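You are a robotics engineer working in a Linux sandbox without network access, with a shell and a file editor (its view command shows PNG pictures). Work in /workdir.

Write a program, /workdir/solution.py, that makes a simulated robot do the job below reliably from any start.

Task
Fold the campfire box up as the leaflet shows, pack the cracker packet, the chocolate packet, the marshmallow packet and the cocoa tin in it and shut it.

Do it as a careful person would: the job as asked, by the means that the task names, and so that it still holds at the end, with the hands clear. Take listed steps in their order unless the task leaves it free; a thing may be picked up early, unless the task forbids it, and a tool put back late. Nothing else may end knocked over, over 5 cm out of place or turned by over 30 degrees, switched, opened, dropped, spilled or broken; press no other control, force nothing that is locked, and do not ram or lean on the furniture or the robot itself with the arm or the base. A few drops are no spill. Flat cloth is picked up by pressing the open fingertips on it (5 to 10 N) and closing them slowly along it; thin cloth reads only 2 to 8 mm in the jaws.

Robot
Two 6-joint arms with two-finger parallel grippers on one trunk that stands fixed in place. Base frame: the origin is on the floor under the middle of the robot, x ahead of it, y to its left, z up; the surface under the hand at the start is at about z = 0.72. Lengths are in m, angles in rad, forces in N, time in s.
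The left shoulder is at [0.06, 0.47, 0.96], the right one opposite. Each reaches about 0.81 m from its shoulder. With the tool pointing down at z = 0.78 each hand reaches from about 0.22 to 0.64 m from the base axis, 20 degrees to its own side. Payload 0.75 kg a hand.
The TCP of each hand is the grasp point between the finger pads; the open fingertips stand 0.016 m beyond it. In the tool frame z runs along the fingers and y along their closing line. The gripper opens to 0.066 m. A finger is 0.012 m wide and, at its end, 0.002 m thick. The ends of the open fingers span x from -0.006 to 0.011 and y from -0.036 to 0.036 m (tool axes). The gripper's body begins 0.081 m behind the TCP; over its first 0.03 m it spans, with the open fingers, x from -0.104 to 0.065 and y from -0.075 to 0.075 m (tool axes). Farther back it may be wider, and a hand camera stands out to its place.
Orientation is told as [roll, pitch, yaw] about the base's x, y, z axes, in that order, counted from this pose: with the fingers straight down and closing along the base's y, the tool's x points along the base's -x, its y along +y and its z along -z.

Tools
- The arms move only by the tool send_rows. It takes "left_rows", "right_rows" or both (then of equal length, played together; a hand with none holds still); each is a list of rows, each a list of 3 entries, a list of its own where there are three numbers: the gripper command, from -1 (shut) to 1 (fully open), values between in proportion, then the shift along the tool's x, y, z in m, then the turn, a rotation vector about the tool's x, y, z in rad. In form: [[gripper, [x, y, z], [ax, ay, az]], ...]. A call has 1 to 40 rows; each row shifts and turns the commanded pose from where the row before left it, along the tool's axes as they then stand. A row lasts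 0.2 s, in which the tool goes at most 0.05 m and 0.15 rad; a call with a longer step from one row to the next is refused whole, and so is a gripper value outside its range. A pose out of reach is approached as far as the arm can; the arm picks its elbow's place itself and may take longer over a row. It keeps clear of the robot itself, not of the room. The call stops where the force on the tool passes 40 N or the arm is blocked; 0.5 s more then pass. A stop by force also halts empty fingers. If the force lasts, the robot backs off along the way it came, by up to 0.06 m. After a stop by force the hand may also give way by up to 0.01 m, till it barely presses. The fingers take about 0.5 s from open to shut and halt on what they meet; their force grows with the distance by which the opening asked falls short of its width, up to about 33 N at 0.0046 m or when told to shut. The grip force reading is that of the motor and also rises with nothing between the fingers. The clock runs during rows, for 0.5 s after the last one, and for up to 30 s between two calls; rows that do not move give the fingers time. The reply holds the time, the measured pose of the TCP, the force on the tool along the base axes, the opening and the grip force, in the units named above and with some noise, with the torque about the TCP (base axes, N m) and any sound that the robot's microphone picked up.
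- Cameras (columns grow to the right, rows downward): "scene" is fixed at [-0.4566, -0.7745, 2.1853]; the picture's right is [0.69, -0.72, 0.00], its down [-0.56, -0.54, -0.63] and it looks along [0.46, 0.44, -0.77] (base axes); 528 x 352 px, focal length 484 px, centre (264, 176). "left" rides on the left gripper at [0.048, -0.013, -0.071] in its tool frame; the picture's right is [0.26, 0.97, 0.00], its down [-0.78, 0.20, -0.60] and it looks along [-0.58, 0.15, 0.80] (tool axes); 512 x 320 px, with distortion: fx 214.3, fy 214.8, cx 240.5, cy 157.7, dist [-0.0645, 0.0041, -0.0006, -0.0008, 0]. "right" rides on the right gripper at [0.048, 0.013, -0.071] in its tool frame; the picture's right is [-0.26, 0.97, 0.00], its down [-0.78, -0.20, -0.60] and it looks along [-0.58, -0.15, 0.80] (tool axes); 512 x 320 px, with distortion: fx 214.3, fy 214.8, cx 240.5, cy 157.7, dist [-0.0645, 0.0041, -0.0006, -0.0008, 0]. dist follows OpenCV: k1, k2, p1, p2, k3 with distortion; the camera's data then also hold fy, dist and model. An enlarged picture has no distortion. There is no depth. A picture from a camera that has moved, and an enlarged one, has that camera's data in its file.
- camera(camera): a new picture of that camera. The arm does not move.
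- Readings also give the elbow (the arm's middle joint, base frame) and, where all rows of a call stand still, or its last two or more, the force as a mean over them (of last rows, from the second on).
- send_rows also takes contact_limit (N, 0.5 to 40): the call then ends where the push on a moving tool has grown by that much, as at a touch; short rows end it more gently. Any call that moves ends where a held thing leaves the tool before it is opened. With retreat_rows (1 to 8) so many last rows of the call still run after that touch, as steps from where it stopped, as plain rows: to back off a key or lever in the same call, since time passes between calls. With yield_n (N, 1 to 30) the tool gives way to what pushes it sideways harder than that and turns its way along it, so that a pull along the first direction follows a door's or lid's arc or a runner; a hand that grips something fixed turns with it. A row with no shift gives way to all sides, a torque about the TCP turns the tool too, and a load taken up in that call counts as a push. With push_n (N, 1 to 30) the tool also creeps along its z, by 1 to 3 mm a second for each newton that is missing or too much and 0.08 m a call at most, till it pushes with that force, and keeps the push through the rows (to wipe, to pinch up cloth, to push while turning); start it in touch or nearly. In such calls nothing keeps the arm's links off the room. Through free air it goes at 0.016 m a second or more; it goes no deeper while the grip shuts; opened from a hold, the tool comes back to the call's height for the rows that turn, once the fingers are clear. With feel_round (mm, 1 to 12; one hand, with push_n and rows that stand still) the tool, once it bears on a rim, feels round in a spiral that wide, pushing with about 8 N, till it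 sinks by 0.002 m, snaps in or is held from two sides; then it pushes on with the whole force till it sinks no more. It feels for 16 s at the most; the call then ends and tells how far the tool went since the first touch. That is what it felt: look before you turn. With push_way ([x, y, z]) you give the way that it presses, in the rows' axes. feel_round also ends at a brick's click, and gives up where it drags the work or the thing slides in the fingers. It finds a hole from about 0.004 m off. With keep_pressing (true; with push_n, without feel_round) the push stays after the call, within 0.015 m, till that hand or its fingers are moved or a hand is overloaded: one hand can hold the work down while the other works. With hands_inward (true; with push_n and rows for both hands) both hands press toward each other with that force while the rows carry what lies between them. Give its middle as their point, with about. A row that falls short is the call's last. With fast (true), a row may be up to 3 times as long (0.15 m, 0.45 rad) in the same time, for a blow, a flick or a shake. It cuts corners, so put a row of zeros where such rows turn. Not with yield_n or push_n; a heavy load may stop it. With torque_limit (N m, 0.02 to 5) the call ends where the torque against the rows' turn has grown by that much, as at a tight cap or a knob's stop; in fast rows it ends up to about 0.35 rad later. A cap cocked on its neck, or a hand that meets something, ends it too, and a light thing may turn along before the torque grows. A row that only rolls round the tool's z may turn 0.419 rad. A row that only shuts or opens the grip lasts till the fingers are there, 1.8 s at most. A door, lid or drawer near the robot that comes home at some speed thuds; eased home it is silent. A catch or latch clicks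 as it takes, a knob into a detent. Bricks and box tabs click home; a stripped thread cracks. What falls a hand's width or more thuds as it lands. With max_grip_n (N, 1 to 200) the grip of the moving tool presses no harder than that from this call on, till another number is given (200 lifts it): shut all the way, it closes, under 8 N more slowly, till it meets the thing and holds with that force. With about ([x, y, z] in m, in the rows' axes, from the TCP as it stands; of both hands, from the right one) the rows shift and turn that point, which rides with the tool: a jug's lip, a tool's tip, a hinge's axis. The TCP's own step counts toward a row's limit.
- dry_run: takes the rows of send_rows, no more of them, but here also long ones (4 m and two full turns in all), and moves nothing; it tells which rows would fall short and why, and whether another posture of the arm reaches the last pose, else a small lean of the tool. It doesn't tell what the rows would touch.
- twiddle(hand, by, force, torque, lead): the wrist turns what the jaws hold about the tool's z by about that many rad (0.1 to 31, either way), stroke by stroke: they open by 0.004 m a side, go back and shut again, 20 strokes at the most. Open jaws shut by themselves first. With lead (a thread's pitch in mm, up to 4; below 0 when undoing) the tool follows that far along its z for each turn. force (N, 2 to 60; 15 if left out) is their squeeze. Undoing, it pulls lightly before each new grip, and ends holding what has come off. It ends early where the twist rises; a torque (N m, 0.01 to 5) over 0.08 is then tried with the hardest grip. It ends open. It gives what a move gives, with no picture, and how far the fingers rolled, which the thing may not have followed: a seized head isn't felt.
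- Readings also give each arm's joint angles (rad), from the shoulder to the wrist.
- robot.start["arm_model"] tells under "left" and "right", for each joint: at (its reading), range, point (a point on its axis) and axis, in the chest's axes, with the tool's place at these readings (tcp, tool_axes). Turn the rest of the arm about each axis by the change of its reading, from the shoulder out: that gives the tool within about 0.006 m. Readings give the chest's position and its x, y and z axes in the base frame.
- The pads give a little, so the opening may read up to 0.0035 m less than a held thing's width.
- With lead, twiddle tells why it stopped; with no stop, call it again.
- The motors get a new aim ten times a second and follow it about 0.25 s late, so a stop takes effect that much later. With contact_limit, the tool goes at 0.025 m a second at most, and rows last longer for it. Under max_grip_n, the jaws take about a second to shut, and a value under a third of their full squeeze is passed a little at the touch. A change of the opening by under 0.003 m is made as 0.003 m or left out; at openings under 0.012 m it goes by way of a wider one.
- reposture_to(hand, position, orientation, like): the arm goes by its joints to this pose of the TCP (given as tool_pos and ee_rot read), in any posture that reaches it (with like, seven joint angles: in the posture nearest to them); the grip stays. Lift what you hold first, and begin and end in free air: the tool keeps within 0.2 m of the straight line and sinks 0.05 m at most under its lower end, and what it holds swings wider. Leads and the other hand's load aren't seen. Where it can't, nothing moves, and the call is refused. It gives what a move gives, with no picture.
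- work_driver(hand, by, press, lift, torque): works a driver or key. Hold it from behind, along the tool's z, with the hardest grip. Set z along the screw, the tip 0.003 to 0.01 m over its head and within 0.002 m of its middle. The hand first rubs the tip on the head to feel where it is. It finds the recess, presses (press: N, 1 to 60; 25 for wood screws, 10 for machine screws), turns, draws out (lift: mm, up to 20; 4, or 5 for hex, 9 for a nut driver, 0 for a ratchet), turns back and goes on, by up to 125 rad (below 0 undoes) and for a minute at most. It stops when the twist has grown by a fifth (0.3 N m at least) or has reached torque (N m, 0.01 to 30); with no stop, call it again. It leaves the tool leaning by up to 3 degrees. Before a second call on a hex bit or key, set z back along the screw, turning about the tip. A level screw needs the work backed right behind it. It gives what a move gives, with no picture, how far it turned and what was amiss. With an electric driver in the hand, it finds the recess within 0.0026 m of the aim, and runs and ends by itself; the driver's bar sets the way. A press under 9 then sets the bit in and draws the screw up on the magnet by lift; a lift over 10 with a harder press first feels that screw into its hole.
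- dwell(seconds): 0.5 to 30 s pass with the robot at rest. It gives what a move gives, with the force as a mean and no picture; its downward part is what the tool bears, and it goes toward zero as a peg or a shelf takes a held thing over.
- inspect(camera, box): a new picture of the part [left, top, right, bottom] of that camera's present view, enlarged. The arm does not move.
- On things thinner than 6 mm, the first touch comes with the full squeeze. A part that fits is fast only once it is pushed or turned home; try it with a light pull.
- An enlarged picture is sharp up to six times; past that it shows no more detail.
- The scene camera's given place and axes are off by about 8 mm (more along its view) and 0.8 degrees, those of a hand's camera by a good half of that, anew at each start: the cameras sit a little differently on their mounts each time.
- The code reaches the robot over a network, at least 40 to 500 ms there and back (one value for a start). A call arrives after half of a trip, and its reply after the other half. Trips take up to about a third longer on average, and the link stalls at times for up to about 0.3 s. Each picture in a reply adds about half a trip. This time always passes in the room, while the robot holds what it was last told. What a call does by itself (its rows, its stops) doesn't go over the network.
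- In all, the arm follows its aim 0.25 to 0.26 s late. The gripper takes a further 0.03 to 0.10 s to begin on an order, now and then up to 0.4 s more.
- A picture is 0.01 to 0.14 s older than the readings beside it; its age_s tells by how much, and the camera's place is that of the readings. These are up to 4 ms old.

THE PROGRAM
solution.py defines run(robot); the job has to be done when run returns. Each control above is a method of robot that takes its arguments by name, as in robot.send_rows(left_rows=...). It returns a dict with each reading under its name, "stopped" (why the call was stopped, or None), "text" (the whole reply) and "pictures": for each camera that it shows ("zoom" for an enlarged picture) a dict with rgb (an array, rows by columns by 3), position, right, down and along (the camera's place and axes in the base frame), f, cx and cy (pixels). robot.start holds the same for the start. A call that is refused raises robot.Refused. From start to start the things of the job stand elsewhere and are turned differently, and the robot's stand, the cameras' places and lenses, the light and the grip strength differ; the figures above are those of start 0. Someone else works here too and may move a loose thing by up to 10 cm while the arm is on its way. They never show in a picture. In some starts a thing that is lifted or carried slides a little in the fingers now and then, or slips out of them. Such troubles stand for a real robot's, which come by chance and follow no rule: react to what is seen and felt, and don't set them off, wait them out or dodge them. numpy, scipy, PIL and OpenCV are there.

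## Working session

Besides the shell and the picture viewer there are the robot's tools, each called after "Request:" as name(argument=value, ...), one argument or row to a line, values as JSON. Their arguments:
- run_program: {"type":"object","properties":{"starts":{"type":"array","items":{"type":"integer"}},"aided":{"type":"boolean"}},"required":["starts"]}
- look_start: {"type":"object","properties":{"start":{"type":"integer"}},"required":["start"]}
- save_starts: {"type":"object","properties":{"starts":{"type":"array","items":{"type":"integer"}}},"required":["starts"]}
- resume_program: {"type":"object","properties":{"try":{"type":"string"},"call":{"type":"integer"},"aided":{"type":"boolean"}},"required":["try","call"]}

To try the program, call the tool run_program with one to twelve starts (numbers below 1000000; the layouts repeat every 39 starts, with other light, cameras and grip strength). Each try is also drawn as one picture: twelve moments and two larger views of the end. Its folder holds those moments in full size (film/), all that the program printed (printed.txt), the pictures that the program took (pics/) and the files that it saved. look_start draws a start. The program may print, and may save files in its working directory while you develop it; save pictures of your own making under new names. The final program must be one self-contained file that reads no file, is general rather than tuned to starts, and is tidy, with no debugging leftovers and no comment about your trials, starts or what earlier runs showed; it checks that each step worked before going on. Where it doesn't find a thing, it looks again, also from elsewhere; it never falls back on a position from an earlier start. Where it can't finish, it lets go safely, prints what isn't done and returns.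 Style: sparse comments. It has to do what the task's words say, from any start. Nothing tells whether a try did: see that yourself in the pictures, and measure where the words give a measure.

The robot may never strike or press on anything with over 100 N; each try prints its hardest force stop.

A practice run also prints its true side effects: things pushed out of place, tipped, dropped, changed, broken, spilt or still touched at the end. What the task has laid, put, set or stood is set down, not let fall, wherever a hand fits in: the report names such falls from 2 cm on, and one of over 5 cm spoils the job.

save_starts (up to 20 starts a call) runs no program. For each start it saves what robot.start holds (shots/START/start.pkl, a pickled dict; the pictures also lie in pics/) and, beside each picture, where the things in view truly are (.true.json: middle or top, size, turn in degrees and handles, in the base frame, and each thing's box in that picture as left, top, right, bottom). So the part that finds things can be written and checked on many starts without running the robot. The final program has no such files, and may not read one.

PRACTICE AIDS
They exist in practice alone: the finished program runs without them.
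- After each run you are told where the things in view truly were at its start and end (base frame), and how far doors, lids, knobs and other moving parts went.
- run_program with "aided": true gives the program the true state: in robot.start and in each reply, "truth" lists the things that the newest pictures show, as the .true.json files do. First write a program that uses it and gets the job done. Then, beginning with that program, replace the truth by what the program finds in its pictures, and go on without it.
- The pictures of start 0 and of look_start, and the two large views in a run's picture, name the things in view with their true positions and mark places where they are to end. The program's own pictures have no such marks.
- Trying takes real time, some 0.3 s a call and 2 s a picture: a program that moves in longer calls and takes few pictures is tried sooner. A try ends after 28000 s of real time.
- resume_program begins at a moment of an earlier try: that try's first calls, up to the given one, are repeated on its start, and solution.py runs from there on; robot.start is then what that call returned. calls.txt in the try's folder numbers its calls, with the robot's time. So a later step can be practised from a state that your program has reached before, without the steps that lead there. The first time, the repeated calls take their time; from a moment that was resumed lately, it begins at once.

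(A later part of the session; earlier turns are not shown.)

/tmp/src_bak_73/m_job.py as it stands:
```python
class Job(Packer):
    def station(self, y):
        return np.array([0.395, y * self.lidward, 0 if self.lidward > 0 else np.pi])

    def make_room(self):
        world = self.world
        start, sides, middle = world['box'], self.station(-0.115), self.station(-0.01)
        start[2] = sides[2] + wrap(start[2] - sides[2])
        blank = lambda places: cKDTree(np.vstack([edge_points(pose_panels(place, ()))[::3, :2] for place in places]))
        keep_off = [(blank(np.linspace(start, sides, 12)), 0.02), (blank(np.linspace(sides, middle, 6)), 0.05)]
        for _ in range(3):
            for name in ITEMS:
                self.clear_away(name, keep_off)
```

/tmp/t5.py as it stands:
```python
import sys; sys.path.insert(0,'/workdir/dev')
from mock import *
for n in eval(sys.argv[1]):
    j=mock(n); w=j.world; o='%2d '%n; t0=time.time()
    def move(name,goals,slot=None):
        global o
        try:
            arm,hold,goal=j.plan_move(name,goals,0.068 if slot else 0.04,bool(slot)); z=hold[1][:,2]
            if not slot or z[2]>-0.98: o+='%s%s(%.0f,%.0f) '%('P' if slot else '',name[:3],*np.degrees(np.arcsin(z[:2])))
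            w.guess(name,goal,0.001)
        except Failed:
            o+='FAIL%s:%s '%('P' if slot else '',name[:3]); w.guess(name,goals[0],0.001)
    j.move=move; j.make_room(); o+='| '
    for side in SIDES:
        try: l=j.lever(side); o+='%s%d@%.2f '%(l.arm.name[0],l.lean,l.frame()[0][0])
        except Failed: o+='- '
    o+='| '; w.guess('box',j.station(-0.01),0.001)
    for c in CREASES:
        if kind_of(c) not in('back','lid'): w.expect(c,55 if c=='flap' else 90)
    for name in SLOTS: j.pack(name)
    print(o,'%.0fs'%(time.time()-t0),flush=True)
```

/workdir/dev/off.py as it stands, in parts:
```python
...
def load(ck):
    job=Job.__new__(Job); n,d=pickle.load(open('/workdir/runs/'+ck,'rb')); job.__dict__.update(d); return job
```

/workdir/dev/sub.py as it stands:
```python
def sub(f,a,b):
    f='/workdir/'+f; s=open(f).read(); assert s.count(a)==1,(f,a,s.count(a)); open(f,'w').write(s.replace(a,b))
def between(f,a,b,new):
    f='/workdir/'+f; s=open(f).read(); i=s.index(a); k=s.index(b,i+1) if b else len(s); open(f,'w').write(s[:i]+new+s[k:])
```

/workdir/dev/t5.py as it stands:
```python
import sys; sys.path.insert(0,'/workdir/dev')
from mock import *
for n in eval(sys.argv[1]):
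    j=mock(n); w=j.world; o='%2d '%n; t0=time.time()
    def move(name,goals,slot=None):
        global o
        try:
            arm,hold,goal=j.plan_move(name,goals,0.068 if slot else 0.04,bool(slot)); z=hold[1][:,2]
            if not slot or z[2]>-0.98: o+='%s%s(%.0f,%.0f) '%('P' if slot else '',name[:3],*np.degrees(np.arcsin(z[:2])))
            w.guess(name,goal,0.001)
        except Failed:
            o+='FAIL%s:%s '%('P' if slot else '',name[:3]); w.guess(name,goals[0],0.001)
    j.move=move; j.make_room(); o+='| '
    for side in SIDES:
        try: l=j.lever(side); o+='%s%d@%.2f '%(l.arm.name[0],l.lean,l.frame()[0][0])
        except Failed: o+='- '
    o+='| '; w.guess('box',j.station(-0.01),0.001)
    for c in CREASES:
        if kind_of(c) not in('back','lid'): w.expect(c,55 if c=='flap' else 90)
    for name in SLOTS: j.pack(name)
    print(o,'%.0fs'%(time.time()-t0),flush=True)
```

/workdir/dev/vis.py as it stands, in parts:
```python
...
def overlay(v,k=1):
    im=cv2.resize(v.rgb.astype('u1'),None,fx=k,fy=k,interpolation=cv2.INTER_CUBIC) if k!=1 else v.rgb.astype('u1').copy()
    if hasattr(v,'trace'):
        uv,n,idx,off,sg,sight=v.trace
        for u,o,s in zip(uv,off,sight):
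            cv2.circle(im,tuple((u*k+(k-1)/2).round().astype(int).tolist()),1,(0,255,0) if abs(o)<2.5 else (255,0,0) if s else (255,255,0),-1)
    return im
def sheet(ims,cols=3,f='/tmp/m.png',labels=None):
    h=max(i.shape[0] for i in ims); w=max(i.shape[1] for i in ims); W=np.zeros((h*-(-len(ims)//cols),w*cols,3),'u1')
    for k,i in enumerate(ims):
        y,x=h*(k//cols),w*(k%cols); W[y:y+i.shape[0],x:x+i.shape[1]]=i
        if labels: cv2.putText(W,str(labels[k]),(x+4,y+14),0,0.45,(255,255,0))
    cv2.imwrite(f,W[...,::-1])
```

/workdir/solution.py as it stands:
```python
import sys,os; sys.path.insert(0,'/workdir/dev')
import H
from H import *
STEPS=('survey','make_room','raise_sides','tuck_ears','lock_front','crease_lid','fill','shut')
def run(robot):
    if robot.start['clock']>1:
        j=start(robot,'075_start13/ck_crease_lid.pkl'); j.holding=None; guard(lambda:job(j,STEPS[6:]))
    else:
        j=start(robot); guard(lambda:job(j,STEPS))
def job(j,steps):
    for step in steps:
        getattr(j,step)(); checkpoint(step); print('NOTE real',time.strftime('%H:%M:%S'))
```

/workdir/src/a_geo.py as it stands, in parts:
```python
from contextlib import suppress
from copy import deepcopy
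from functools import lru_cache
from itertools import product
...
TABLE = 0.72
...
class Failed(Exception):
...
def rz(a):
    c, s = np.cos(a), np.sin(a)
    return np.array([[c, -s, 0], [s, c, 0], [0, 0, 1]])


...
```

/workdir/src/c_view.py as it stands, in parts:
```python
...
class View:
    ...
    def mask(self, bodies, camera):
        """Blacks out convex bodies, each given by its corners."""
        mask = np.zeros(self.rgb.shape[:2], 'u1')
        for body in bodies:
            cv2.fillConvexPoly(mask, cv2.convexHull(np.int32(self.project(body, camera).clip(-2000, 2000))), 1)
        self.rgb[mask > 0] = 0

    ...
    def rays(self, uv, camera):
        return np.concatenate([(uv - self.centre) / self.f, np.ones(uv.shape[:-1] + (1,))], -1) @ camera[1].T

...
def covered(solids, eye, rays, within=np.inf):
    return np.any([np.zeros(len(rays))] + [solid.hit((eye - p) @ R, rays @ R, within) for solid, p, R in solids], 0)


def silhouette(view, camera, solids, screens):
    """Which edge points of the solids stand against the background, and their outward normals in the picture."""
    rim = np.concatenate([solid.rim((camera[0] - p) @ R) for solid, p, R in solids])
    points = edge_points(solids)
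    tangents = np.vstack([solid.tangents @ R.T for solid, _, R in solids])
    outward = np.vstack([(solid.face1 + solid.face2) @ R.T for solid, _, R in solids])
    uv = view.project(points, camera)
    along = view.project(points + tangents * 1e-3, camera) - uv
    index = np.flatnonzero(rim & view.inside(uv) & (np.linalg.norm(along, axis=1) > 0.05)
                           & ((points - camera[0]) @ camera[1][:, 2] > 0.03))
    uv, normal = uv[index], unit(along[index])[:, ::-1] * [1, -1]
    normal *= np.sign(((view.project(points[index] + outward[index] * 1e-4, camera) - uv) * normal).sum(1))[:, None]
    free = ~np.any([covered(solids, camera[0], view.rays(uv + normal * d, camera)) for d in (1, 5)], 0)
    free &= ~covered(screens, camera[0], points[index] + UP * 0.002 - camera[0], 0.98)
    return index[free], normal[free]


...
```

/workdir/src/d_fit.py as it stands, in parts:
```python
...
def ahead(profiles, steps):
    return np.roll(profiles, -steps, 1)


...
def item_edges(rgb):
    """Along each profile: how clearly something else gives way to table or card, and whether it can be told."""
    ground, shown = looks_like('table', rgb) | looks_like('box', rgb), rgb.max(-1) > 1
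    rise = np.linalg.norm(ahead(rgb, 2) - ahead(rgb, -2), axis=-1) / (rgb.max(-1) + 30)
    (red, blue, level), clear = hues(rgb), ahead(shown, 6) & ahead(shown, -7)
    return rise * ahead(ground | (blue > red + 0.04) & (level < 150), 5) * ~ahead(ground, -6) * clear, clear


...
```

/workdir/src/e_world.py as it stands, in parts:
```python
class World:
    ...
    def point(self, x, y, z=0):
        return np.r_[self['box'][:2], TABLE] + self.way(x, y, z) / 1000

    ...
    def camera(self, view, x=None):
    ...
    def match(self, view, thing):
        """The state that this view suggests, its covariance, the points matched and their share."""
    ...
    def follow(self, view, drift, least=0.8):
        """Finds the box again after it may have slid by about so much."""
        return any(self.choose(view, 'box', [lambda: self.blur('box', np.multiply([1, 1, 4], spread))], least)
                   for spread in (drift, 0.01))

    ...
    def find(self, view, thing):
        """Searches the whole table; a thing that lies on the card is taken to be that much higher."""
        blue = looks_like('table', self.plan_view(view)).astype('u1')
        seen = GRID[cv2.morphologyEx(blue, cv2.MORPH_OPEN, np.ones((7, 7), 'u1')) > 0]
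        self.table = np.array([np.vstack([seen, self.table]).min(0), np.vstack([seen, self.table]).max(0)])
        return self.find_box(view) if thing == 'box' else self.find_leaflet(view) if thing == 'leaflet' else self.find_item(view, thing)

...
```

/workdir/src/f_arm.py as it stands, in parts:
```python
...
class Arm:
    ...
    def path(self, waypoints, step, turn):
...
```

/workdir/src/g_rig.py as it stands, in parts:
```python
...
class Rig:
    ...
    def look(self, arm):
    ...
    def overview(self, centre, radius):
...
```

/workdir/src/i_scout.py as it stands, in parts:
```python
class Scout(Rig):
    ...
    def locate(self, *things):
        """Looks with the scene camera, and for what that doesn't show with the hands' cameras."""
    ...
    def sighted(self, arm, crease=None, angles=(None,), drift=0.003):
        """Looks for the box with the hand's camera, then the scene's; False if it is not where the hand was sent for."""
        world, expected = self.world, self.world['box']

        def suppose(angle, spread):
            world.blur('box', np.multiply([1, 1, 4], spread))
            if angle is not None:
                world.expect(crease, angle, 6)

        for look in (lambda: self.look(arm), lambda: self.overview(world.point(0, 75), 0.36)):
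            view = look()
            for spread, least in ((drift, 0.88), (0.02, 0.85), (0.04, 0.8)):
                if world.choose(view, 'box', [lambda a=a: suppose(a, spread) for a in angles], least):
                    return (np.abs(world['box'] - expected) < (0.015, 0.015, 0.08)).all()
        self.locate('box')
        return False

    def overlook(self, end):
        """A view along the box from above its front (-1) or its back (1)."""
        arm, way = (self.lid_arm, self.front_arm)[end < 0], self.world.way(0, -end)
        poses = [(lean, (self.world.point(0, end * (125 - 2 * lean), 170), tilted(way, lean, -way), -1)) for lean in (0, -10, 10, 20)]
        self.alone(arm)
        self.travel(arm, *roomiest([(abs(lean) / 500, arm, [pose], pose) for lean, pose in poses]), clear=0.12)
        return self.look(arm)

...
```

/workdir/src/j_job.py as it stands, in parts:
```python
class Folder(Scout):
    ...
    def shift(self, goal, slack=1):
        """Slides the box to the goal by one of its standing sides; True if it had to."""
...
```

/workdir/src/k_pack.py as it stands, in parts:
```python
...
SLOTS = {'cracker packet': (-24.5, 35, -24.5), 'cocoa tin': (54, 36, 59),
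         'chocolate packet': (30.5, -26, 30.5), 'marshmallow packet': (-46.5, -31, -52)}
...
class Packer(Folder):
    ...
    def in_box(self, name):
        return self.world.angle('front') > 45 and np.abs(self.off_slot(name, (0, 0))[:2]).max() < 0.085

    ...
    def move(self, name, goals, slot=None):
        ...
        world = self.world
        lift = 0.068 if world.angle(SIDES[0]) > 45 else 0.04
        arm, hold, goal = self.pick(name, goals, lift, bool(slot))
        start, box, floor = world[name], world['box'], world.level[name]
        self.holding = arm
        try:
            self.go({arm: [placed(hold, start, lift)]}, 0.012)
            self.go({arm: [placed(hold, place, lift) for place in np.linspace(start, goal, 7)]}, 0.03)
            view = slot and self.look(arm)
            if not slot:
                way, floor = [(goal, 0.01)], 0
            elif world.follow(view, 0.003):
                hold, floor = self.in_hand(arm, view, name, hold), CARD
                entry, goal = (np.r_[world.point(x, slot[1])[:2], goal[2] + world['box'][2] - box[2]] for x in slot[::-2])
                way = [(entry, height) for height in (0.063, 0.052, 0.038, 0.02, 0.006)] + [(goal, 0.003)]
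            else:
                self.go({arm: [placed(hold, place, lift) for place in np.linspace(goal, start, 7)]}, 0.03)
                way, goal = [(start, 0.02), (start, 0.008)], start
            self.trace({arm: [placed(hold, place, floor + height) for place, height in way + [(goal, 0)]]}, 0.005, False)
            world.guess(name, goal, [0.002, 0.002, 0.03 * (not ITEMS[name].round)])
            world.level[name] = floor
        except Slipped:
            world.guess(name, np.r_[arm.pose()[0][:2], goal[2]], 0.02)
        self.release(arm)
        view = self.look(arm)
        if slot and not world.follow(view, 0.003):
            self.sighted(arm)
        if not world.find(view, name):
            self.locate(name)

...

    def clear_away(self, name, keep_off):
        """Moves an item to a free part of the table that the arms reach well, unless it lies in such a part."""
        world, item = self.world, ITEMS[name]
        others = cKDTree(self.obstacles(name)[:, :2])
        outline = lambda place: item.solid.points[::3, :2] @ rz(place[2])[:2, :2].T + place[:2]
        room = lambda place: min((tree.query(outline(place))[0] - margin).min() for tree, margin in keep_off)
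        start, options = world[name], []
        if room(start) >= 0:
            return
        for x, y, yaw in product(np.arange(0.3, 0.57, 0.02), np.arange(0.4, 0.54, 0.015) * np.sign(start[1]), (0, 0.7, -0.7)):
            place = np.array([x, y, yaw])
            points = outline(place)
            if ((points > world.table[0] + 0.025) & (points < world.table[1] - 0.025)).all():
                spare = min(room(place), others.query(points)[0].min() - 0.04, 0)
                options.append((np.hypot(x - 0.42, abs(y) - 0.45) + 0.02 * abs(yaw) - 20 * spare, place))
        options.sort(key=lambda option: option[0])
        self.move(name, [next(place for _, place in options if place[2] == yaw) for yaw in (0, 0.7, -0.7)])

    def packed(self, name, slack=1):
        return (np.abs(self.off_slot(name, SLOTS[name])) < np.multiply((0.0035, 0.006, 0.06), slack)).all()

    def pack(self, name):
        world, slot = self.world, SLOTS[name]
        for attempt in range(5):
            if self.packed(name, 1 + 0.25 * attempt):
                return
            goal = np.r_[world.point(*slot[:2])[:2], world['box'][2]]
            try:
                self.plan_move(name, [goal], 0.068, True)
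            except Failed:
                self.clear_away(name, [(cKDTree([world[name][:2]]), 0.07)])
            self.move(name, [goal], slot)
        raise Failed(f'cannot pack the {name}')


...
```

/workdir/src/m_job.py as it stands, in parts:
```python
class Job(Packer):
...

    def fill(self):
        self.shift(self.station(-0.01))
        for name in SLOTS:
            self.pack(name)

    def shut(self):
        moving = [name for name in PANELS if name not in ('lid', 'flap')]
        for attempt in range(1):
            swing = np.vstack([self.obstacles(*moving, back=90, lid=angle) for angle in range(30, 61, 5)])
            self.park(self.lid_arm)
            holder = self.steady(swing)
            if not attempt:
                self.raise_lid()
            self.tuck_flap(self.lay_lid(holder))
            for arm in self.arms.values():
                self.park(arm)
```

Request:
resume_program(
  try="075_start13",
  call=737,
  aided=true,
)

```text
start 13: the program ran to its end; ended at 1852 s after 183 calls; force stops 0; side effects: none; picture: runs/076_start13/film.png
truly, at the start (base frame, m): campfire box middle [0.466, 0.004, 0.721], turned -3.0 degrees; cracker packet middle [0.642, -0.325, 0.734], turned 53.0 degrees; campfire box inside top [0.466, 0.006, 0.723], turned -3.0 degrees; chocolate packet middle [0.383, -0.306, 0.729], turned -78.0 degrees; marshmallow packet middle [0.656, 0.338, 0.734], turned -101.0 degrees; cocoa tin middle [0.354, 0.445, 0.734], turned -46.0 degrees; campfire box left front ear middle [0.344, -0.102, 0.721], turned to -0.0 degrees (shut 90.0, open 0.0); campfire box inner wall middle [0.457, -0.164, 0.721], turned to -0.0 degrees (shut 90.0, open 0.0); campfire box wall top middle [0.459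, -0.136, 0.721], turned to -0.0 degrees (shut 90.0, open 0.0); campfire box front wall middle [0.46, -0.107, 0.721], turned to -0.0 degrees (shut 90.0, open 0.0); campfire box left back ear middle [0.356, 0.122, 0.721], turned to 0.0 degrees (shut 90.0, open 0.0); campfire box left side middle [0.35, 0.01, 0.721], turned to 0.0 degrees (shut 90.0, open 0.0); campfire box left lid wing middle [0.372, 0.231, 0.721], turned to 0.0 degrees (shut 90.0, open 0.0); campfire box right front ear middle [0.577, -0.114, 0.721], turned to -0.0 degrees (shut 90.0, open 0.0); campfire box back wall middle [0.472, 0.116, 0.721], turned to -0.0 degrees (shut 90.0, open 0.0); campfire box lid middle [0.478, 0.222, 0.721], turned to 0.0 degrees (shut 90.0, open 0.0)
truly, at the end (base frame, m): campfire box middle [0.395, -0.017, 0.721], turned 1.0 degrees; cracker packet middle [0.374, 0.017, 0.737], turned 1.0 degrees; campfire box inside top [0.395, -0.015, 0.723], turned 1.0 degrees; chocolate packet middle [0.412, -0.449, 0.729], turned -1.0 degrees; marshmallow packet middle [0.656, 0.338, 0.734], turned -101.0 degrees; cocoa tin middle [0.451, 0.017, 0.737], turned -101.0 degrees; campfire box front wall middle [0.396, -0.104, 0.747], turned to 89.4 degrees (shut 90.0, open 0.0); campfire box wall top middle [0.396, -0.101, 0.772], turned to 89.7 degrees (shut 90.0, open 0.0); campfire box right front ear middle [0.458, -0.1, 0.747], turned to 89.6 degrees (shut 90.0, open 0.0); campfire box inner wall middle [0.396, -0.097, 0.747], turned to 89.4 degrees (shut 90.0, open 0.0); campfire box lid flap middle [0.392, 0.295, 0.738], turned to 51.2 degrees (shut 90.0, open 0.0); campfire box left lid wing middle [0.305, 0.204, 0.741], turned to 89.1 degrees (shut 90.0, open 0.0);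 campfire box right side middle [0.486, -0.016, 0.747], turned to 90.0 degrees (shut 90.0, open 0.0); campfire box left side middle [0.303, -0.018, 0.747], turned to 89.9 degrees (shut 90.0, open 0.0); campfire box lid middle [0.393, 0.201, 0.722], turned to -0.0 degrees (shut 90.0, open 0.0)
truly, parts that move: campfire box left front ear turns from 90 (shut) to 0 (open) degrees: -0 at the start, -0 to 91.7 on the way, 89.6 at the end; campfire box inner wall turns from 90 (shut) to 0 (open) degrees: -0 at the start, -0.1 to 109.1 on the way, 89.4 at the end; campfire box wall top turns from 90 (shut) to 0 (open) degrees: -0 at the start, -0 to 97.4 on the way, 89.7 at the end; campfire box front wall turns from 90 (shut) to 0 (open) degrees: -0 at the start, -0.1 to 90.5 on the way, 89.4 at the end; campfire box left back ear turns from 90 (shut) to 0 (open) degrees: 0 at the start, 0 to 84.6 on the way, 83.9 at the end; campfire box left side turns from 90 (shut) to 0 (open) degrees: 0 at the start, 0 to 90 on the way, 89.9 at the end; campfire box left lid wing turns from 90 (shut) to 0 (open) degrees: 0 at the start, 0 to 149.2 on the way, 89.1 at the end; campfire box right front ear turns from 90 (shut) to 0 (open) degrees: -0 at the start, -0 to 90.6 on the way, 89.6 at the end
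```

```bash
cd /workdir; cat runs/076_start13/out.txt | sed -E 's/ (lbe|rbe|ls|rs|lfe|rfe|fw|iw|wt)=[-0-9]+//g' | grep -v "trace [lr]\[.*o[3-6][0-9] " | cut -c1-200
```

```text
#738 1593 travel:park l[-87 597 211] e[0.1 0.2 1.4] F[6 2 1] o66 lf=51 llw=89 b[-3 -2 -0]  
#739 1596 travel:pick r[234 -317 82] e[1.3 1.2 0.1] F[-13 -1 0] o66 lf=51 llw=89 b[-3 -2 -0]  
  VIEW 740 right ok n68 1.00 cracker packet err[2 3 1] | lf=51 llw=89 b[-3 -2 -0]
#741 1598 pick r[241 -309 45] e[-0.4 1.4 -1.6] F[-1 -1 3] o66 lf=51 llw=89 b[-3 -2 -0]  
  VIEW 742 right ok n67 1.00 cracker packet err[4 4 1] | lf=51 llw=89 b[-3 -2 -0]
#747 grip o52.5 S6 Fz2 lf=51 llw=89 b[-3 -2 -0]  
#748 1606 move r[244 -310 84] e[1.5 -0.8 -1.2] F[4 0 -5] o52 lf=51 llw=89 b[-3 -2 -0]  
#749 1611 move r[-26 36 83] e[-2.4 1.2 -1.7] F[-7 -11 0] o52 b[-3 -2 -0]  
  VIEW 750 right ok n26 1.00 front=90 top=90 inner=89 flap=51 lw=88 rw=94 | b[-2 -1 -0]
  VIEW 750 right BAD n44 0.72 cracker packet err[-1 2 0] | b[-2 -1 -0]
#758 grip o58.3 S0 Fz1 b[-2 -1 -0]  
  VIEW 762 right ok n40 1.00 front=90 top=90 inner=89 flap=51 lw=88 rw=94 | b[-3 -1 -0]
  VIEW 762 right ok n54 0.87 cracker packet err[1 2 0] | b[-3 -1 -0]
#763 1630 travel:park r[111 -519 210] e[0.9 -1.7 -0.3] F[9 -2 1] o58 lf=51 llw=89 b[-3 -1 -0]  
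#764 1635 travel:pick l[-31 465 83] e[1.3 0.1 0.6] F[-3 1 2] o66 lf=51 llw=89 rlw=95 b[-3 -1 -0]  
  VIEW 765 left ok n54 1.00 cocoa tin err[1 3 46] | lf=51 llw=89 rlw=95 b[-3 -1 -0]
#766 1637 pick l[-31 465 48] e[0.4 -0.1 1.0] F[1 -0 4] o66 lf=51 llw=89 rlw=95 b[-3 -1 -0]  
  VIEW 767 left ok n54 1.00 cocoa tin err[1 3 46] | lf=51 llw=89 rlw=95 b[-3 -1 -0]
#772 grip o44.1 S7 Fz1 lf=51 llw=89 rlw=95 b[-3 -1 -0]  
#773 1647 move l[-29 465 80] e[0.0 0.0 0.0] F[1 -0 1] o21 lf=51 llw=89 rlw=95 b[-3 -1 -0] ERR stopped in row 6 (left hand): the held thing left the tool; the commanded pose is now the measured one ['s
#774 grip o25.8 S0 Fz0 lf=51 llw=89 rlw=95 b[-3 -1 -0]  
#775 1649 trace l[-29 465 89] e[0.1 -0.2 -1.3] F[-0 0 -6] o26 lf=51 llw=89 rlw=95 b[-3 -1 -0]  
#776 1650 trace l[-28 465 107] e[1.6 -0.5 1.0] F[-0 0 -6] o26 lf=51 llw=89 rlw=95 b[-3 -1 -0]  
#777 1652 trace l[-28 464 142] e[2.9 -1.3 2.6] F[0 -0 -5] o26 lf=51 llw=89 rlw=95 b[-3 -1 -0]  
  VIEW 778 left ok n27 1.00 front=90 top=90 inner=89 flap=50 lw=88 rw=94 | lf=51 llw=89 rlw=95 b[-4 -2 0]
  VIEW 778 left ok n49 1.00 cocoa tin err[1 3 43] | lf=51 llw=89 rlw=95 b[-4 -2 0]
#779 1653 travel:pick l[-33 463 143] e[3.4 -1.8 3.9] F[1 -2 -3] o26 lf=51 llw=89 rlw=95 b[-4 -2 0]  
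#781 1656 travel:pick l[-39 464 81] e[-1.2 0.1 -1.1] F[-0 -0 4] o65 lf=51 llw=89 rlw=95 b[-4 -2 0]  
  VIEW 782 left ok n54 1.00 cocoa tin err[1 3 43] | lf=51 llw=89 rlw=95 b[-4 -2 0]
#783 1658 pick l[-38 464 47] e[0.1 -0.8 0.4] F[2 -1 3] o65 lf=51 llw=89 rlw=95 b[-4 -2 0]  
  VIEW 784 left ok n54 1.00 cocoa tin err[1 3 43] | lf=51 llw=89 rlw=95 b[-4 -2 0]
#789 grip o44.1 S4 Fz1 lf=51 llw=89 rlw=95 b[-4 -2 0]  
#790 1667 move l[-37 464 85] e[1.2 -0.5 -0.1] F[-1 1 -5] o44 lf=51 llw=89 rlw=95 b[-4 -2 0]  
#791 1671 move l[55 34 85] e[0.2 -1.7 -0.4] F[-7 10 0] o44 rlw=95 b[-4 -2 0]  
  VIEW 792 left ok n72 0.99 front=90 top=90 inner=89 flap=50 lw=88 rw=94 | rlw=95 b[-3 -2 -0]
  VIEW 792 left BAD n30 0.70 cocoa tin err[2 2 43] | rlw=95 b[-3 -2 -0]
#800 grip o50.2 S0 Fz1 rlw=95 b[-3 -2 -0]  
  VIEW 804 left ok n78 1.00 front=90 top=90 inner=89 flap=50 lw=88 rw=94 | rlw=95 b[-2 -2 0]
  VIEW 804 left ok n38 0.70 cocoa tin err[2 3 -79] | rlw=95 b[-2 -2 0]
#805 1693 travel:park l[-87 596 210] e[-0.1 -0.6 0.0] F[5 1 0] o50 lf=51 llw=89 b[-2 -2 0]  
#806 1695 travel:pick r[13 -433 69] e[-0.9 -1.5 -3.4] F[2 -2 4] o58 lf=51 llw=89 b[-2 -2 0]  
  VIEW 807 right ok n64 1.00 chocolate packet err[3 3 1] | lf=51 llw=89 b[-2 -2 -0]
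#808 1697 pick r[12 -433 34] e[-1.8 -1.1 -3.4] F[2 -1 3] o58 lf=51 llw=89 b[-2 -2 -0]  
  VIEW 809 right ok n72 1.00 chocolate packet err[4 3 1] | lf=51 llw=89 b[-2 -2 0]
#814 grip o39.7 S7 Fz1 lf=51 llw=89 b[-2 -2 0]  
#815 1706 move r[12 -432 70] e[-2.1 -0.7 -4.7] F[-0 -2 -6] o40 lf=51 llw=89 b[-2 -2 0]  
#816 1710 move r[27 -25 72] e[-3.9 0.5 -3.2] F[-9 -10 0] o40 b[-2 -2 0]  
  VIEW 817 right BAD n26 0.72 front=90 top=90 inner=89 flap=50 lw=88 rw=94 | b[-2 -2 0]
  VIEW 817 right BAD n26 0.72 front=90 top=90 inner=89 flap=50 lw=88 rw=94 | b[-2 -2 0]
#818 1715 move r[13 -433 71] e[-1.4 -1.3 -4.2] F[8 -1 -4] o40 lf=51 llw=89 b[-2 -2 0]  
#822 grip o45.8 S0 Fz-1 lf=51 llw=89 b[-2 -2 0]  
  VIEW 826 right BAD n0 0.00 front=90 top=90 inner=89 flap=50 lw=88 rw=94 | lf=51 llw=89 b[-2 -2 0]
  VIEW 826 right BAD n0 0.00 front=90 top=90 inner=89 flap=50 lw=88 rw=94 | lf=51 llw=89 b[-2 -2 0]
  VIEW 827 right BAD n0 0.00 front=90 top=90 inner=89 flap=50 lw=88 rw=94 | lf=51 llw=89 b[-2 -2 0]
  VIEW 827 right BAD n0 0.00 front=90 top=90 inner=89 flap=50 lw=88 rw=94 | lf=51 llw=89 b[-2 -2 0]
  VIEW 827 right BAD n0 0.00 front=90 top=90 inner=89 flap=50 lw=88 rw=94 | lf=51 llw=89 b[-2 -2 0]
  VIEW 828 scene ok n301 1.00 front=90 top=90 inner=89 flap=50 lw=88 rw=95 | lf=51 llw=89 b[-2 -2 -0]
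  VIEW 826 right ok n62 1.00 chocolate packet err[4 3 1] | lf=51 llw=89 b[-2 -2 -0]
#829 1728 travel:pick r[10 -431 68] e[-0.5 -0.6 -3.7] F[3 -0 0] o60 lf=51 llw=89 b[-2 -2 -0]  
  VIEW 830 right ok n64 1.00 chocolate packet err[3 3 1] | lf=51 llw=89 b[-2 -2 -0]
#831 1729 pick r[9 -432 33] e[-2.0 -1.1 -3.5] F[1 -0 2] o60 lf=51 llw=89 b[-2 -2 -0]  
  VIEW 832 right ok n72 1.00 chocolate packet err[4 3 1] | lf=51 llw=89 b[-2 -2 -0]
#837 grip o39.7 S6 Fz3 lf=51 llw=89 b[-2 -2 -0]  
#838 1738 move r[9 -431 70] e[-1.9 -0.3 -5.1] F[0 0 -6] o40 lf=51 llw=89 b[-2 -2 -0]  
#839 1742 move r[26 -25 71] e[-4.6 0.7 -3.9] F[-8 -10 0] o40 b[-2 -2 -0]  
  VIEW 840 right BAD n25 0.74 front=90 top=90 inner=89 flap=50 lw=88 rw=95 | b[-2 -2 -0]
  VIEW 840 right BAD n25 0.74 front=90 top=90 inner=89 flap=50 lw=88 rw=95 | b[-2 -2 -0]
#841 1747 move r[8 -431 71] e[-2.5 -0.7 -4.3] F[7 -1 -4] o40 lf=51 llw=89 b[-2 -2 -0]  
#845 grip o45.8 S0 Fz2 lf=51 llw=89 b[-2 -2 -0]  
  VIEW 849 right BAD n0 0.00 front=90 top=90 inner=89 flap=50 lw=88 rw=95 | lf=51 llw=89 b[-2 -2 -0]
  VIEW 849 right BAD n0 0.00 front=90 top=90 inner=89 flap=50 lw=88 rw=95 | lf=51 llw=89 b[-2 -2 -0]
  VIEW 850 right BAD n0 0.00 front=90 top=90 inner=89 flap=50 lw=88 rw=95 | lf=51 llw=89 b[-2 -2 -0]
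  VIEW 850 right BAD n0 0.00 front=90 top=90 inner=89 flap=50 lw=88 rw=95 | lf=51 llw=89 b[-2 -2 -0]
  VIEW 850 right BAD n0 0.00 front=90 top=90 inner=89 flap=50 lw=88 rw=95 | lf=51 llw=89 b[-2 -2 -0]
  VIEW 851 scene ok n302 1.00 front=90 top=90 inner=89 flap=50 lw=88 rw=95 | lf=51 llw=89 b[-2 -2 -0]
  VIEW 849 right ok n63 1.00 chocolate packet err[3 3 1] | lf=51 llw=89 b[-2 -2 -0]
#852 1759 travel:pick r[7 -432 68] e[-1.5 -0.8 -3.8] F[2 -1 0] o60 lf=51 llw=89 b[-2 -2 -0]  
  VIEW 853 right ok n72 1.00 chocolate packet err[3 3 1] | lf=51 llw=89 b[-2 -2 -0]
#854 1760 pick r[7 -431 34] e[-1.6 -0.3 -2.6] F[1 1 3] o60 lf=51 llw=89 b[-2 -2 -0]  
  VIEW 855 right ok n72 1.00 chocolate packet err[4 3 1] | lf=51 llw=89 b[-2 -2 -0]
#860 grip o39.7 S4 Fz2 lf=51 llw=89 b[-2 -2 -0]  
#861 1769 move r[6 -432 71] e[-2.2 -0.8 -3.6] F[1 0 -5] o40 lf=51 llw=89 b[-2 -2 -0]  
#862 1773 move r[26 -27 71] e[-4.4 -0.8 -3.7] F[-9 -9 1] o40 b[-2 -2 -0]  
  VIEW 863 right BAD n25 0.76 front=90 top=90 inner=89 flap=50 lw=88 rw=95 | b[-2 -2 -0]
  VIEW 863 right BAD n25 0.76 front=90 top=90 inner=89 flap=50 lw=88 rw=95 | b[-2 -2 -0]
#864 1778 move r[7 -432 72] e[-1.3 -1.2 -3.4] F[7 0 -4] o40 lf=51 llw=89 b[-2 -2 -0]  
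#868 grip o45.8 S0 Fz0 lf=51 llw=89 b[-2 -2 -0]  
  VIEW 872 right BAD n0 0.00 front=90 top=90 inner=89 flap=50 lw=88 rw=95 | lf=51 llw=89 b[-2 -2 -0]
  VIEW 872 right BAD n0 0.00 front=90 top=90 inner=89 flap=50 lw=88 rw=95 | lf=51 llw=89 b[-2 -2 -0]
  VIEW 873 right BAD n0 0.00 front=90 top=90 inner=89 flap=50 lw=88 rw=95 | lf=51 llw=89 b[-2 -2 -0]
  VIEW 873 right BAD n0 0.00 front=90 top=90 inner=89 flap=50 lw=88 rw=95 | lf=51 llw=89 b[-2 -2 -0]
  VIEW 873 right BAD n0 0.00 front=90 top=90 inner=89 flap=50 lw=88 rw=95 | lf=51 llw=89 b[-2 -2 -0]
  VIEW 874 scene ok n301 1.00 front=90 top=90 inner=89 flap=51 lw=88 rw=95 | lf=51 llw=89 b[-2 -2 -0]
  VIEW 872 right ok n63 1.00 chocolate packet err[3 3 1] | lf=51 llw=89 b[-2 -2 -0]
#875 1791 travel:pick r[8 -432 69] e[-0.5 -0.5 -2.7] F[2 -0 0] o60 lf=51 llw=89 b[-2 -2 -0]  
  VIEW 876 right ok n64 1.00 chocolate packet err[3 3 1] | lf=51 llw=89 b[-2 -2 -0]
#877 1792 pick r[7 -432 35] e[-1.1 -0.3 -2.5] F[2 -0 3] o60 lf=51 llw=89 b[-2 -2 -0]  
  VIEW 878 right ok n72 1.00 chocolate packet err[4 3 1] | lf=51 llw=89 b[-2 -2 -0]
#883 grip o39.7 S6 Fz2 lf=51 llw=89 b[-2 -2 -0]  
#884 1801 move r[7 -432 71] e[-1.0 -1.1 -4.0] F[-1 -0 -6] o40 lf=51 llw=89 b[-2 -2 -0]  
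#885 1805 move r[26 -26 71] e[-4.1 -0.1 -3.7] F[-8 -9 0] o40 b[-2 -2 -0]  
  VIEW 886 right BAD n25 0.78 front=90 top=90 inner=89 flap=51 lw=88 rw=95 | b[-2 -2 -0]
  VIEW 886 right BAD n25 0.78 front=90 top=90 inner=89 flap=51 lw=88 rw=95 | b[-2 -2 -0]
#887 1810 move r[7 -432 71] e[-1.7 -1.0 -4.4] F[8 0 -4] o40 lf=51 llw=89 b[-2 -2 -0]  
#891 grip o45.8 S0 Fz-0 lf=51 llw=89 b[-2 -2 -0]  
  VIEW 895 right BAD n0 0.00 front=90 top=90 inner=89 flap=51 lw=88 rw=95 | lf=51 llw=89 b[-2 -2 -0]
  VIEW 895 right BAD n0 0.00 front=90 top=90 inner=89 flap=51 lw=88 rw=95 | lf=51 llw=89 b[-2 -2 -0]
  VIEW 896 right BAD n0 0.00 front=90 top=90 inner=89 flap=51 lw=88 rw=95 | lf=51 llw=89 b[-2 -2 -0]
  VIEW 896 right BAD n0 0.00 front=90 top=90 inner=89 flap=51 lw=88 rw=95 | lf=51 llw=89 b[-2 -2 -0]
  VIEW 896 right BAD n0 0.00 front=90 top=90 inner=89 flap=51 lw=88 rw=95 | lf=51 llw=89 b[-2 -2 -0]
  VIEW 897 scene ok n301 1.00 front=90 top=90 inner=89 flap=51 lw=88 rw=95 | lf=51 llw=89 b[-2 -2 -0]
  VIEW 895 right ok n64 1.00 chocolate packet err[3 3 1] | lf=51 llw=89 b[-2 -2 -0]
#898 1822 travel:pick r[10 -431 69] e[-1.5 -0.2 -2.8] F[3 -1 1] o60 lf=51 llw=89 b[-2 -2 -0]  
  VIEW 899 right ok n72 1.00 chocolate packet err[3 3 1] | lf=51 llw=89 b[-2 -2 -0]
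#900 1824 pick r[10 -432 34] e[-1.6 -0.4 -3.1] F[1 -0 4] o60 lf=51 llw=89 b[-2 -2 -0]  
  VIEW 901 right ok n72 1.00 chocolate packet err[4 3 1] | lf=51 llw=89 b[-2 -2 -0]
#906 grip o39.7 S4 Fz2 lf=51 llw=89 b[-2 -2 -0]  
#907 1832 move r[9 -431 71] e[-2.3 -0.1 -3.5] F[0 -0 -6] o40 lf=51 llw=89 b[-2 -2 -0]  
#908 1837 move r[26 -26 71] e[-4.4 0.1 -3.6] F[-9 -9 -0] o40 b[-2 -2 -0]  
  VIEW 909 right BAD n24 0.75 front=90 top=90 inner=89 flap=51 lw=88 rw=95 | b[-2 -2 -0]
  VIEW 909 right BAD n24 0.73 front=90 top=90 inner=89 flap=51 lw=88 rw=95 | b[-2 -2 -0]
#910 1842 move r[11 -431 72] e[-0.7 -0.4 -3.0] F[8 2 -4] o40 lf=51 llw=89 b[-2 -2 -0]  
#914 grip o44.7 S0 Fz0 lf=51 llw=89 b[-2 -2 -0]  
  VIEW 918 right BAD n0 0.00 front=90 top=90 inner=89 flap=51 lw=88 rw=95 | lf=51 llw=89 b[-2 -2 -0]
  VIEW 918 right BAD n0 0.00 front=90 top=90 inner=89 flap=51 lw=88 rw=95 | lf=51 llw=89 b[-2 -2 -0]
  VIEW 919 right BAD n0 0.00 front=90 top=90 inner=89 flap=51 lw=88 rw=95 | lf=51 llw=89 b[-2 -2 -0]
  VIEW 919 right BAD n0 0.00 front=90 top=90 inner=89 flap=51 lw=88 rw=95 | lf=51 llw=89 b[-2 -2 -0]
  VIEW 919 right BAD n0 0.00 front=90 top=90 inner=89 flap=51 lw=88 rw=95 | lf=51 llw=89 b[-2 -2 -0]
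  VIEW 920 scene ok n302 1.00 front=90 top=90 inner=89 flap=51 lw=88 rw=95 | lf=51 llw=89 b[-2 -2 -0]
  VIEW 918 right ok n64 1.00 chocolate packet err[4 3 1] | lf=51 llw=89 b[-2 -2 -0]
Traceback (most recent call last):
  File "/workdir/dev/H.py", line 84, in guard
    try: f()
         ~^^
  File "solution.py", line 7, in <lambda>
    j=start(robot,'075_start13/ck_crease_lid.pkl'); j.holding=None; guard(lambda:job(j,STEPS[6:]))
                                                                                 ~~~^^^^^^^^^^^^^
  File "solution.py", line 12, in job
    getattr(j,step)(); checkpoint(step); print('NOTE real',time.strftime('%H:%M:%S'))
    ~~~~~~~~~~~~~~~^^
  File "/workdir/src/m_job.py", line 70, in fill
    self.pack(name)
    ~~~~~~~~~^^^^^^
  File "/workdir/src/k_pack.py", line 175, in pack
    raise Failed(f'cannot pack the {name}')
S.Failed: cannot pack the chocolate packet
```

```bash
cd /workdir; python - <<'E'
import cv2,numpy as np
d='/workdir/runs/076_start13/ov/'
ims=[cv2.imread(d+f) for f in ('817_box.png','750_cracker.png','792_cocoa.png','804_cocoa.png')]
print([i.shape for i in ims])
ims=[cv2.resize(i,(858,540)) for i in ims]
cv2.imwrite('/tmp/m.png',np.vstack([np.hstack(ims[:2]),np.hstack(ims[2:])]))
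E
cat dev/vis.py | head -30
```

```text
[(360, 572, 3), (360, 572, 3), (360, 572, 3), (360, 572, 3)]
import cv2,numpy as np
def overlay(v,k=1):
    im=cv2.resize(v.rgb.astype('u1'),None,fx=k,fy=k,interpolation=cv2.INTER_CUBIC) if k!=1 else v.rgb.astype('u1').copy()
    if hasattr(v,'trace'):
        uv,n,idx,off,sg,sight=v.trace
        for u,o,s in zip(uv,off,sight):
            cv2.circle(im,tuple((u*k+(k-1)/2).round().astype(int).tolist()),1,(0,255,0) if abs(o)<2.5 else (255,0,0) if s else (255,255,0),-1)
    return im
def sheet(ims,cols=3,f='/tmp/m.png',labels=None):
    h=max(i.shape[0] for i in ims); w=max(i.shape[1] for i in ims); W=np.zeros((h*-(-len(ims)//cols),w*cols,3),'u1')
    for k,i in enumerate(ims):
        y,x=h*(k//cols),w*(k%cols); W[y:y+i.shape[0],x:x+i.shape[1]]=i
        if labels: cv2.putText(W,str(labels[k]),(x+4,y+14),0,0.45,(255,255,0))
    cv2.imwrite(f,W[...,::-1])
```

View /tmp/m.png

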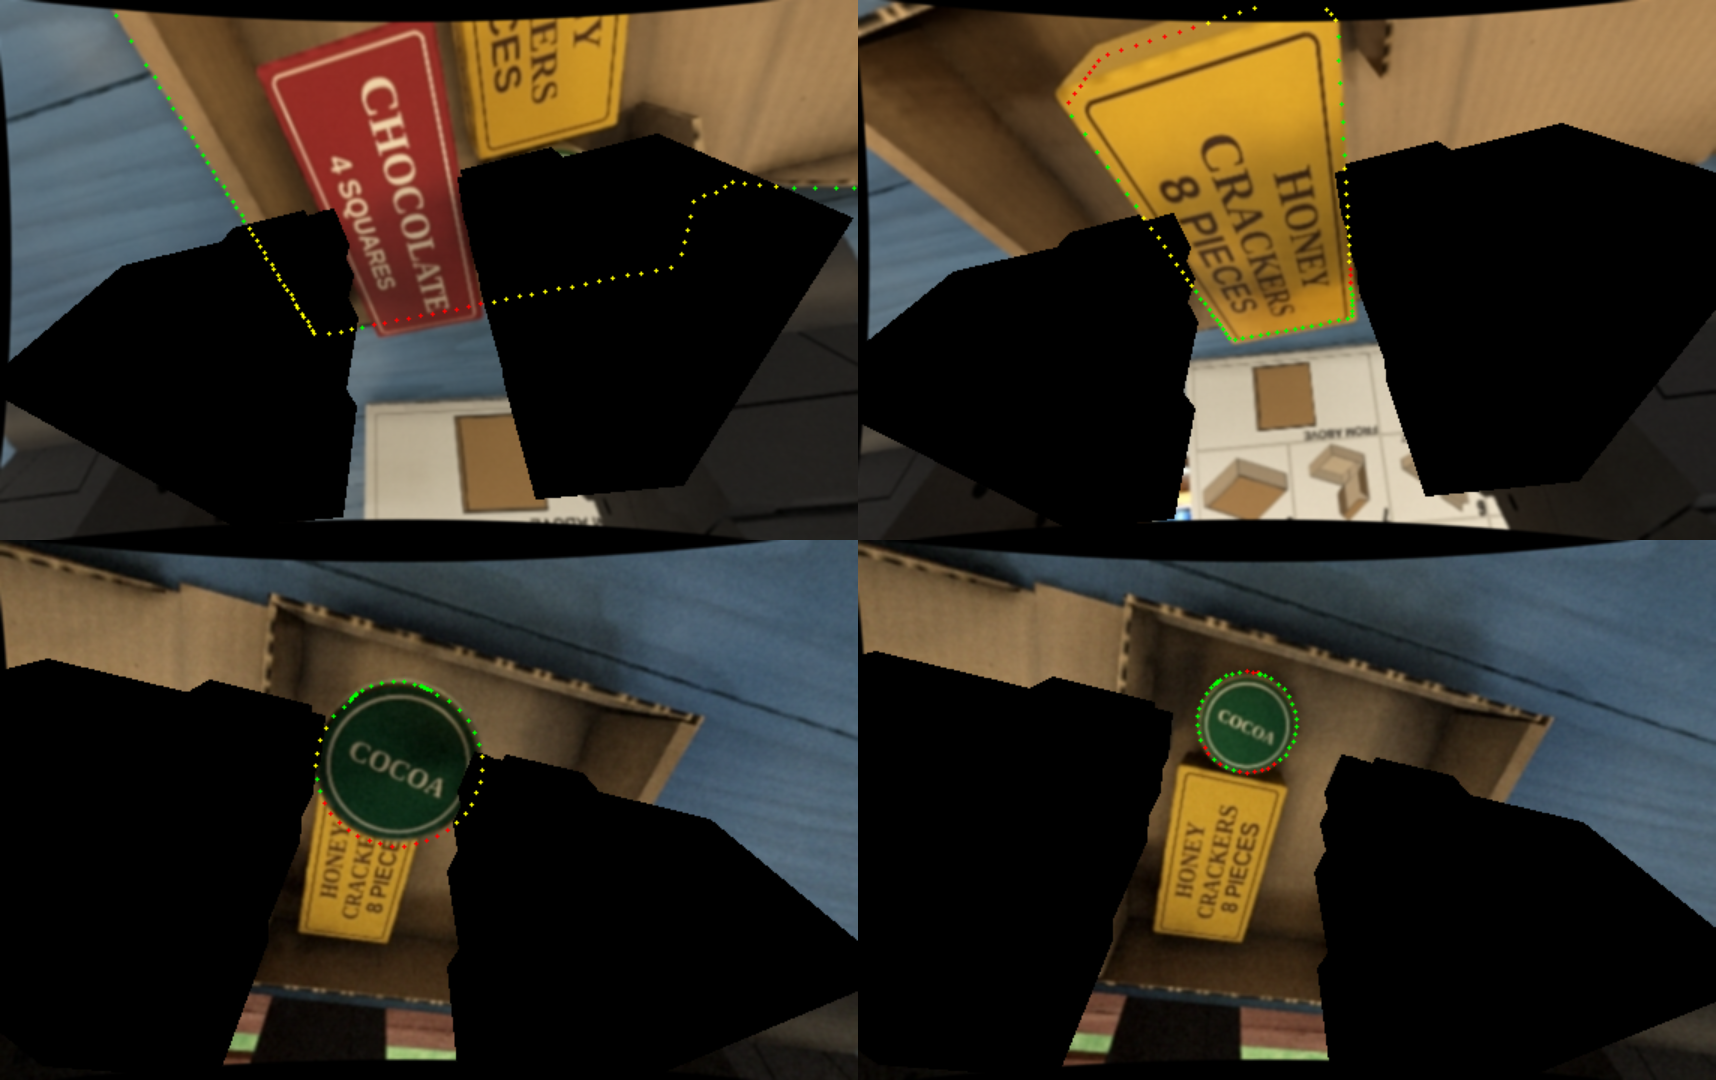

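```bash
cd /workdir; python - <<'E'
import sys; sys.path.insert(0,'/workdir/dev')
from sub import *
sub('src/c_view.py',"    free = ~np.any([covered(solids, camera[0], view.rays(uv + normal * d, camera)) for d in (1, 5)], 0)",
"    others = solids + [screen for screen in screens if screen[0].height > CARD]\n    free = ~np.any([covered(others, camera[0], view.rays(uv + normal * d, camera)) for d in (1, 5)], 0)")
sub('src/d_fit.py',"""    return rise * ahead(ground | (blue > red + 0.04) & (level < 150), 5) * ~ahead(ground, -6) * clear, clear""",
"""    shade = (blue > red + 0.04) & (level < 150) | (level < 36) & (red > 0.05) & (red < 0.55) & (blue < -0.1)
    return rise * ahead(ground | shade, 5) * ~ahead(ground, -6) * clear, clear""")
between('src/k_pack.py',"            view = slot and self.look(arm)","                entry, goal =","""            if not slot:
                way, floor = [(goal, 0.01)], 0
            elif self.box_below(arm, ITEMS[name].solid.points * 1.1 @ rz(goal[2]).T + np.r_[goal[:2], TABLE + lift]):
                floor = CARD
""")
between('src/k_pack.py',"        view = self.look(arm)\n        if slot and not world.follow","    def clear_away(","""        if self.in_box(name):
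            self.box_below(arm)
        if not world.find(self.look(arm), name):
            self.locate(name)

    def box_below(self, arm, *held):
        view = self.look(arm)
        view.mask(held, self.world.camera(view))
        return self.world.follow(view, 0.003) or self.world.follow(self.overview(self.world.point(0, 75), 0.3), 0.003)

""")
sub('src/a_geo.py',"from copy import deepcopy\n","")
sub('src/k_pack.py',"""            if self.packed(name, 1 + 0.25 * attempt):
                return
""","""            if self.packed(name, 1 + 0.25 * attempt):
                return
            if attempt and not self.in_box(name):
                self.sighted(None)
                self.shift(station, 2)
""")
sub('src/k_pack.py',"def pack(self, name):","def pack(self, name, station):")
sub('src/i_scout.py',"for look in (lambda: self.look(arm), lambda: self.overview(world.point(0, 75), 0.36)):","for look in (lambda: self.look(arm), lambda: self.overview(world.point(0, 75), 0.36))[arm is None:]:")
between('src/m_job.py',"    def fill(self):","    def shut(self):","""    def fill(self):
        world, station = self.world, self.station(-0.01)
        self.shift(station)
        for _ in range(3):
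            for name in SLOTS:
                self.pack(name, station)
            view = self.overlook(-1)
            world.follow(view, 0.003)
            for name in SLOTS:
                if not world.find(view, name):
                    self.locate(name)
            if all(self.packed(name, 1.4) for name in SLOTS):
                return

""")
E
sed -i 's/j.pack(name)/j.pack(name,None)/' dev/t5.py
cat > /tmp/t6.py <<'E'
import sys,glob,pickle; sys.path.insert(0,'/workdir/dev')
from S import *
from vis import *
import S
ims=[]
for f in sorted(glob.glob('/workdir/runs/07[56]_start13/ov/*.pkl')):
    v,w,thing,TR=pickle.load(open(f,'rb')); v.rgb=v.rgb.astype('f4')
    if thing=='box': continue
    x,P,c,s=w.match(v,thing); print(f[-22:],thing,c,round(s,2)); ims.append(overlay(v))
sheet(ims,2)
E
python /tmp/t6.py; ls runs/073_start4; grep -n "data.pkl" -r dev /tmp/t*.py | head
```

```text
075_start13/ov/824.pkl cocoa tin 17 0.52
075_start13/ov/828.pkl cocoa tin 18 0.62
076_start13/ov/750.pkl cracker packet 49 0.79
076_start13/ov/792.pkl cocoa tin 31 0.91
calls.txt
ck_survey.pkl
data.pkl
film
film.png
out.txt
ov
pics
printed.txt
solution.py
dev/dat.py:5:    D=pickle.load(open(f'/workdir/runs/{run}_start{s}/data.pkl','rb'))
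```

```bash
cd /workdir; python - <<'E'
import sys; sys.path.insert(0,'/workdir/dev')
from sub import *
sub('src/m_job.py',"""            if all(self.packed(name, 1.4) for name in SLOTS):
                return
""","""            if all(self.packed(name, 1.4) for name in SLOTS):
                return
        if not all(self.packed(name, 3) for name in SLOTS):
            raise Failed('the things do not lie clear of the lid')
""")
E
sed -i "s/j.holding=None; guard(lambda:job(j,STEPS\[6:\]))/j.holding=None; guard(lambda:job(j,STEPS[6:]))/" solution.py
```

```text
(no output)
```

Request:
resume_program(
  try="075_start13",
  call=737,
  aided=true,
)

```text
start 13: the program ran to its end; ended at 1916 s after 201 calls; force stops 0; side effects: none; picture: runs/077_start13/film.png
truly, at the start (base frame, m): campfire box middle [0.466, 0.004, 0.721], turned -3.0 degrees; cracker packet middle [0.642, -0.325, 0.734], turned 53.0 degrees; campfire box inside top [0.466, 0.006, 0.723], turned -3.0 degrees; chocolate packet middle [0.383, -0.306, 0.729], turned -78.0 degrees; marshmallow packet middle [0.656, 0.338, 0.734], turned -101.0 degrees; cocoa tin middle [0.354, 0.445, 0.734], turned -46.0 degrees; campfire box left front ear middle [0.344, -0.102, 0.721], turned to -0.0 degrees (shut 90.0, open 0.0); campfire box inner wall middle [0.457, -0.164, 0.721], turned to -0.0 degrees (shut 90.0, open 0.0); campfire box wall top middle [0.459, -0.136, 0.721], turned to -0.0 degrees (shut 90.0, open 0.0); campfire box front wall middle [0.46, -0.107, 0.721], turned to -0.0 degrees (shut 90.0, open 0.0); campfire box left back ear middle [0.356, 0.122, 0.721], turned to 0.0 degrees (shut 90.0, open 0.0); campfire box left side middle [0.35, 0.01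, 0.721], turned to 0.0 degrees (shut 90.0, open 0.0); campfire box left lid wing middle [0.372, 0.231, 0.721], turned to 0.0 degrees (shut 90.0, open 0.0); campfire box right front ear middle [0.577, -0.114, 0.721], turned to -0.0 degrees (shut 90.0, open 0.0); campfire box back wall middle [0.472, 0.116, 0.721], turned to -0.0 degrees (shut 90.0, open 0.0); campfire box lid middle [0.478, 0.222, 0.721], turned to 0.0 degrees (shut 90.0, open 0.0)
truly, at the end (base frame, m): campfire box middle [0.395, -0.017, 0.721], turned 1.0 degrees; cracker packet middle [0.369, 0.019, 0.737], turned 0.0 degrees; campfire box inside top [0.395, -0.015, 0.723], turned 1.0 degrees; chocolate packet middle [0.427, -0.045, 0.732], turned 1.0 degrees; marshmallow packet middle [0.346, -0.049, 0.737], turned -180.0 degrees; cocoa tin middle [0.45, 0.016, 0.737], turned -103.0 degrees; campfire box lid flap middle [0.392, 0.296, 0.738], turned to 51.2 degrees (shut 90.0, open 0.0); campfire box right lid wing middle [0.478, 0.205, 0.741], turned to 95.1 degrees (shut 90.0, open 0.0); campfire box lid middle [0.393, 0.201, 0.721], turned to -0.0 degrees (shut 90.0, open 0.0); campfire box left lid wing middle [0.305, 0.204, 0.741], turned to 89.1 degrees (shut 90.0, open 0.0); campfire box right back ear middle [0.458, 0.067, 0.746], turned to 89.3 degrees (shut 90.0, open 0.0); leaflet middle [0.759, 0.061, 0.853], turned -100.0 degrees; campfire box back wall middle [0.394, 0.095, 0.721], turned to 0.0 degrees (shut 90.0, open 0.0)
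truly, parts that move: campfire box left front ear turns from 90 (shut) to 0 (open) degrees: -0 at the start, -0 to 89.6 on the way, 89.6 at the end; campfire box inner wall turns from 90 (shut) to 0 (open) degrees: -0 at the start, -0 to 89.4 on the way, 89.4 at the end; campfire box wall top turns from 90 (shut) to 0 (open) degrees: -0 at the start, -0 to 89.7 on the way, 89.7 at the end; campfire box front wall turns from 90 (shut) to 0 (open) degrees: -0 at the start, -0 to 89.4 on the way, 89.4 at the end; campfire box left back ear turns from 90 (shut) to 0 (open) degrees: 0 at the start, 0 to 83.9 on the way, 83.9 at the end; campfire box left side turns from 90 (shut) to 0 (open) degrees: 0 at the start, 0 to 89.9 on the way, 89.9 at the end; campfire box left lid wing turns from 90 (shut) to 0 (open) degrees: 0 at the start, 0 to 89.1 on the way, 89.1 at the end; campfire box right front ear turns from 90 (shut) to 0 (open) degrees: -0 at the start, -0 to 89.6 on the way, 89.6 at the end
```

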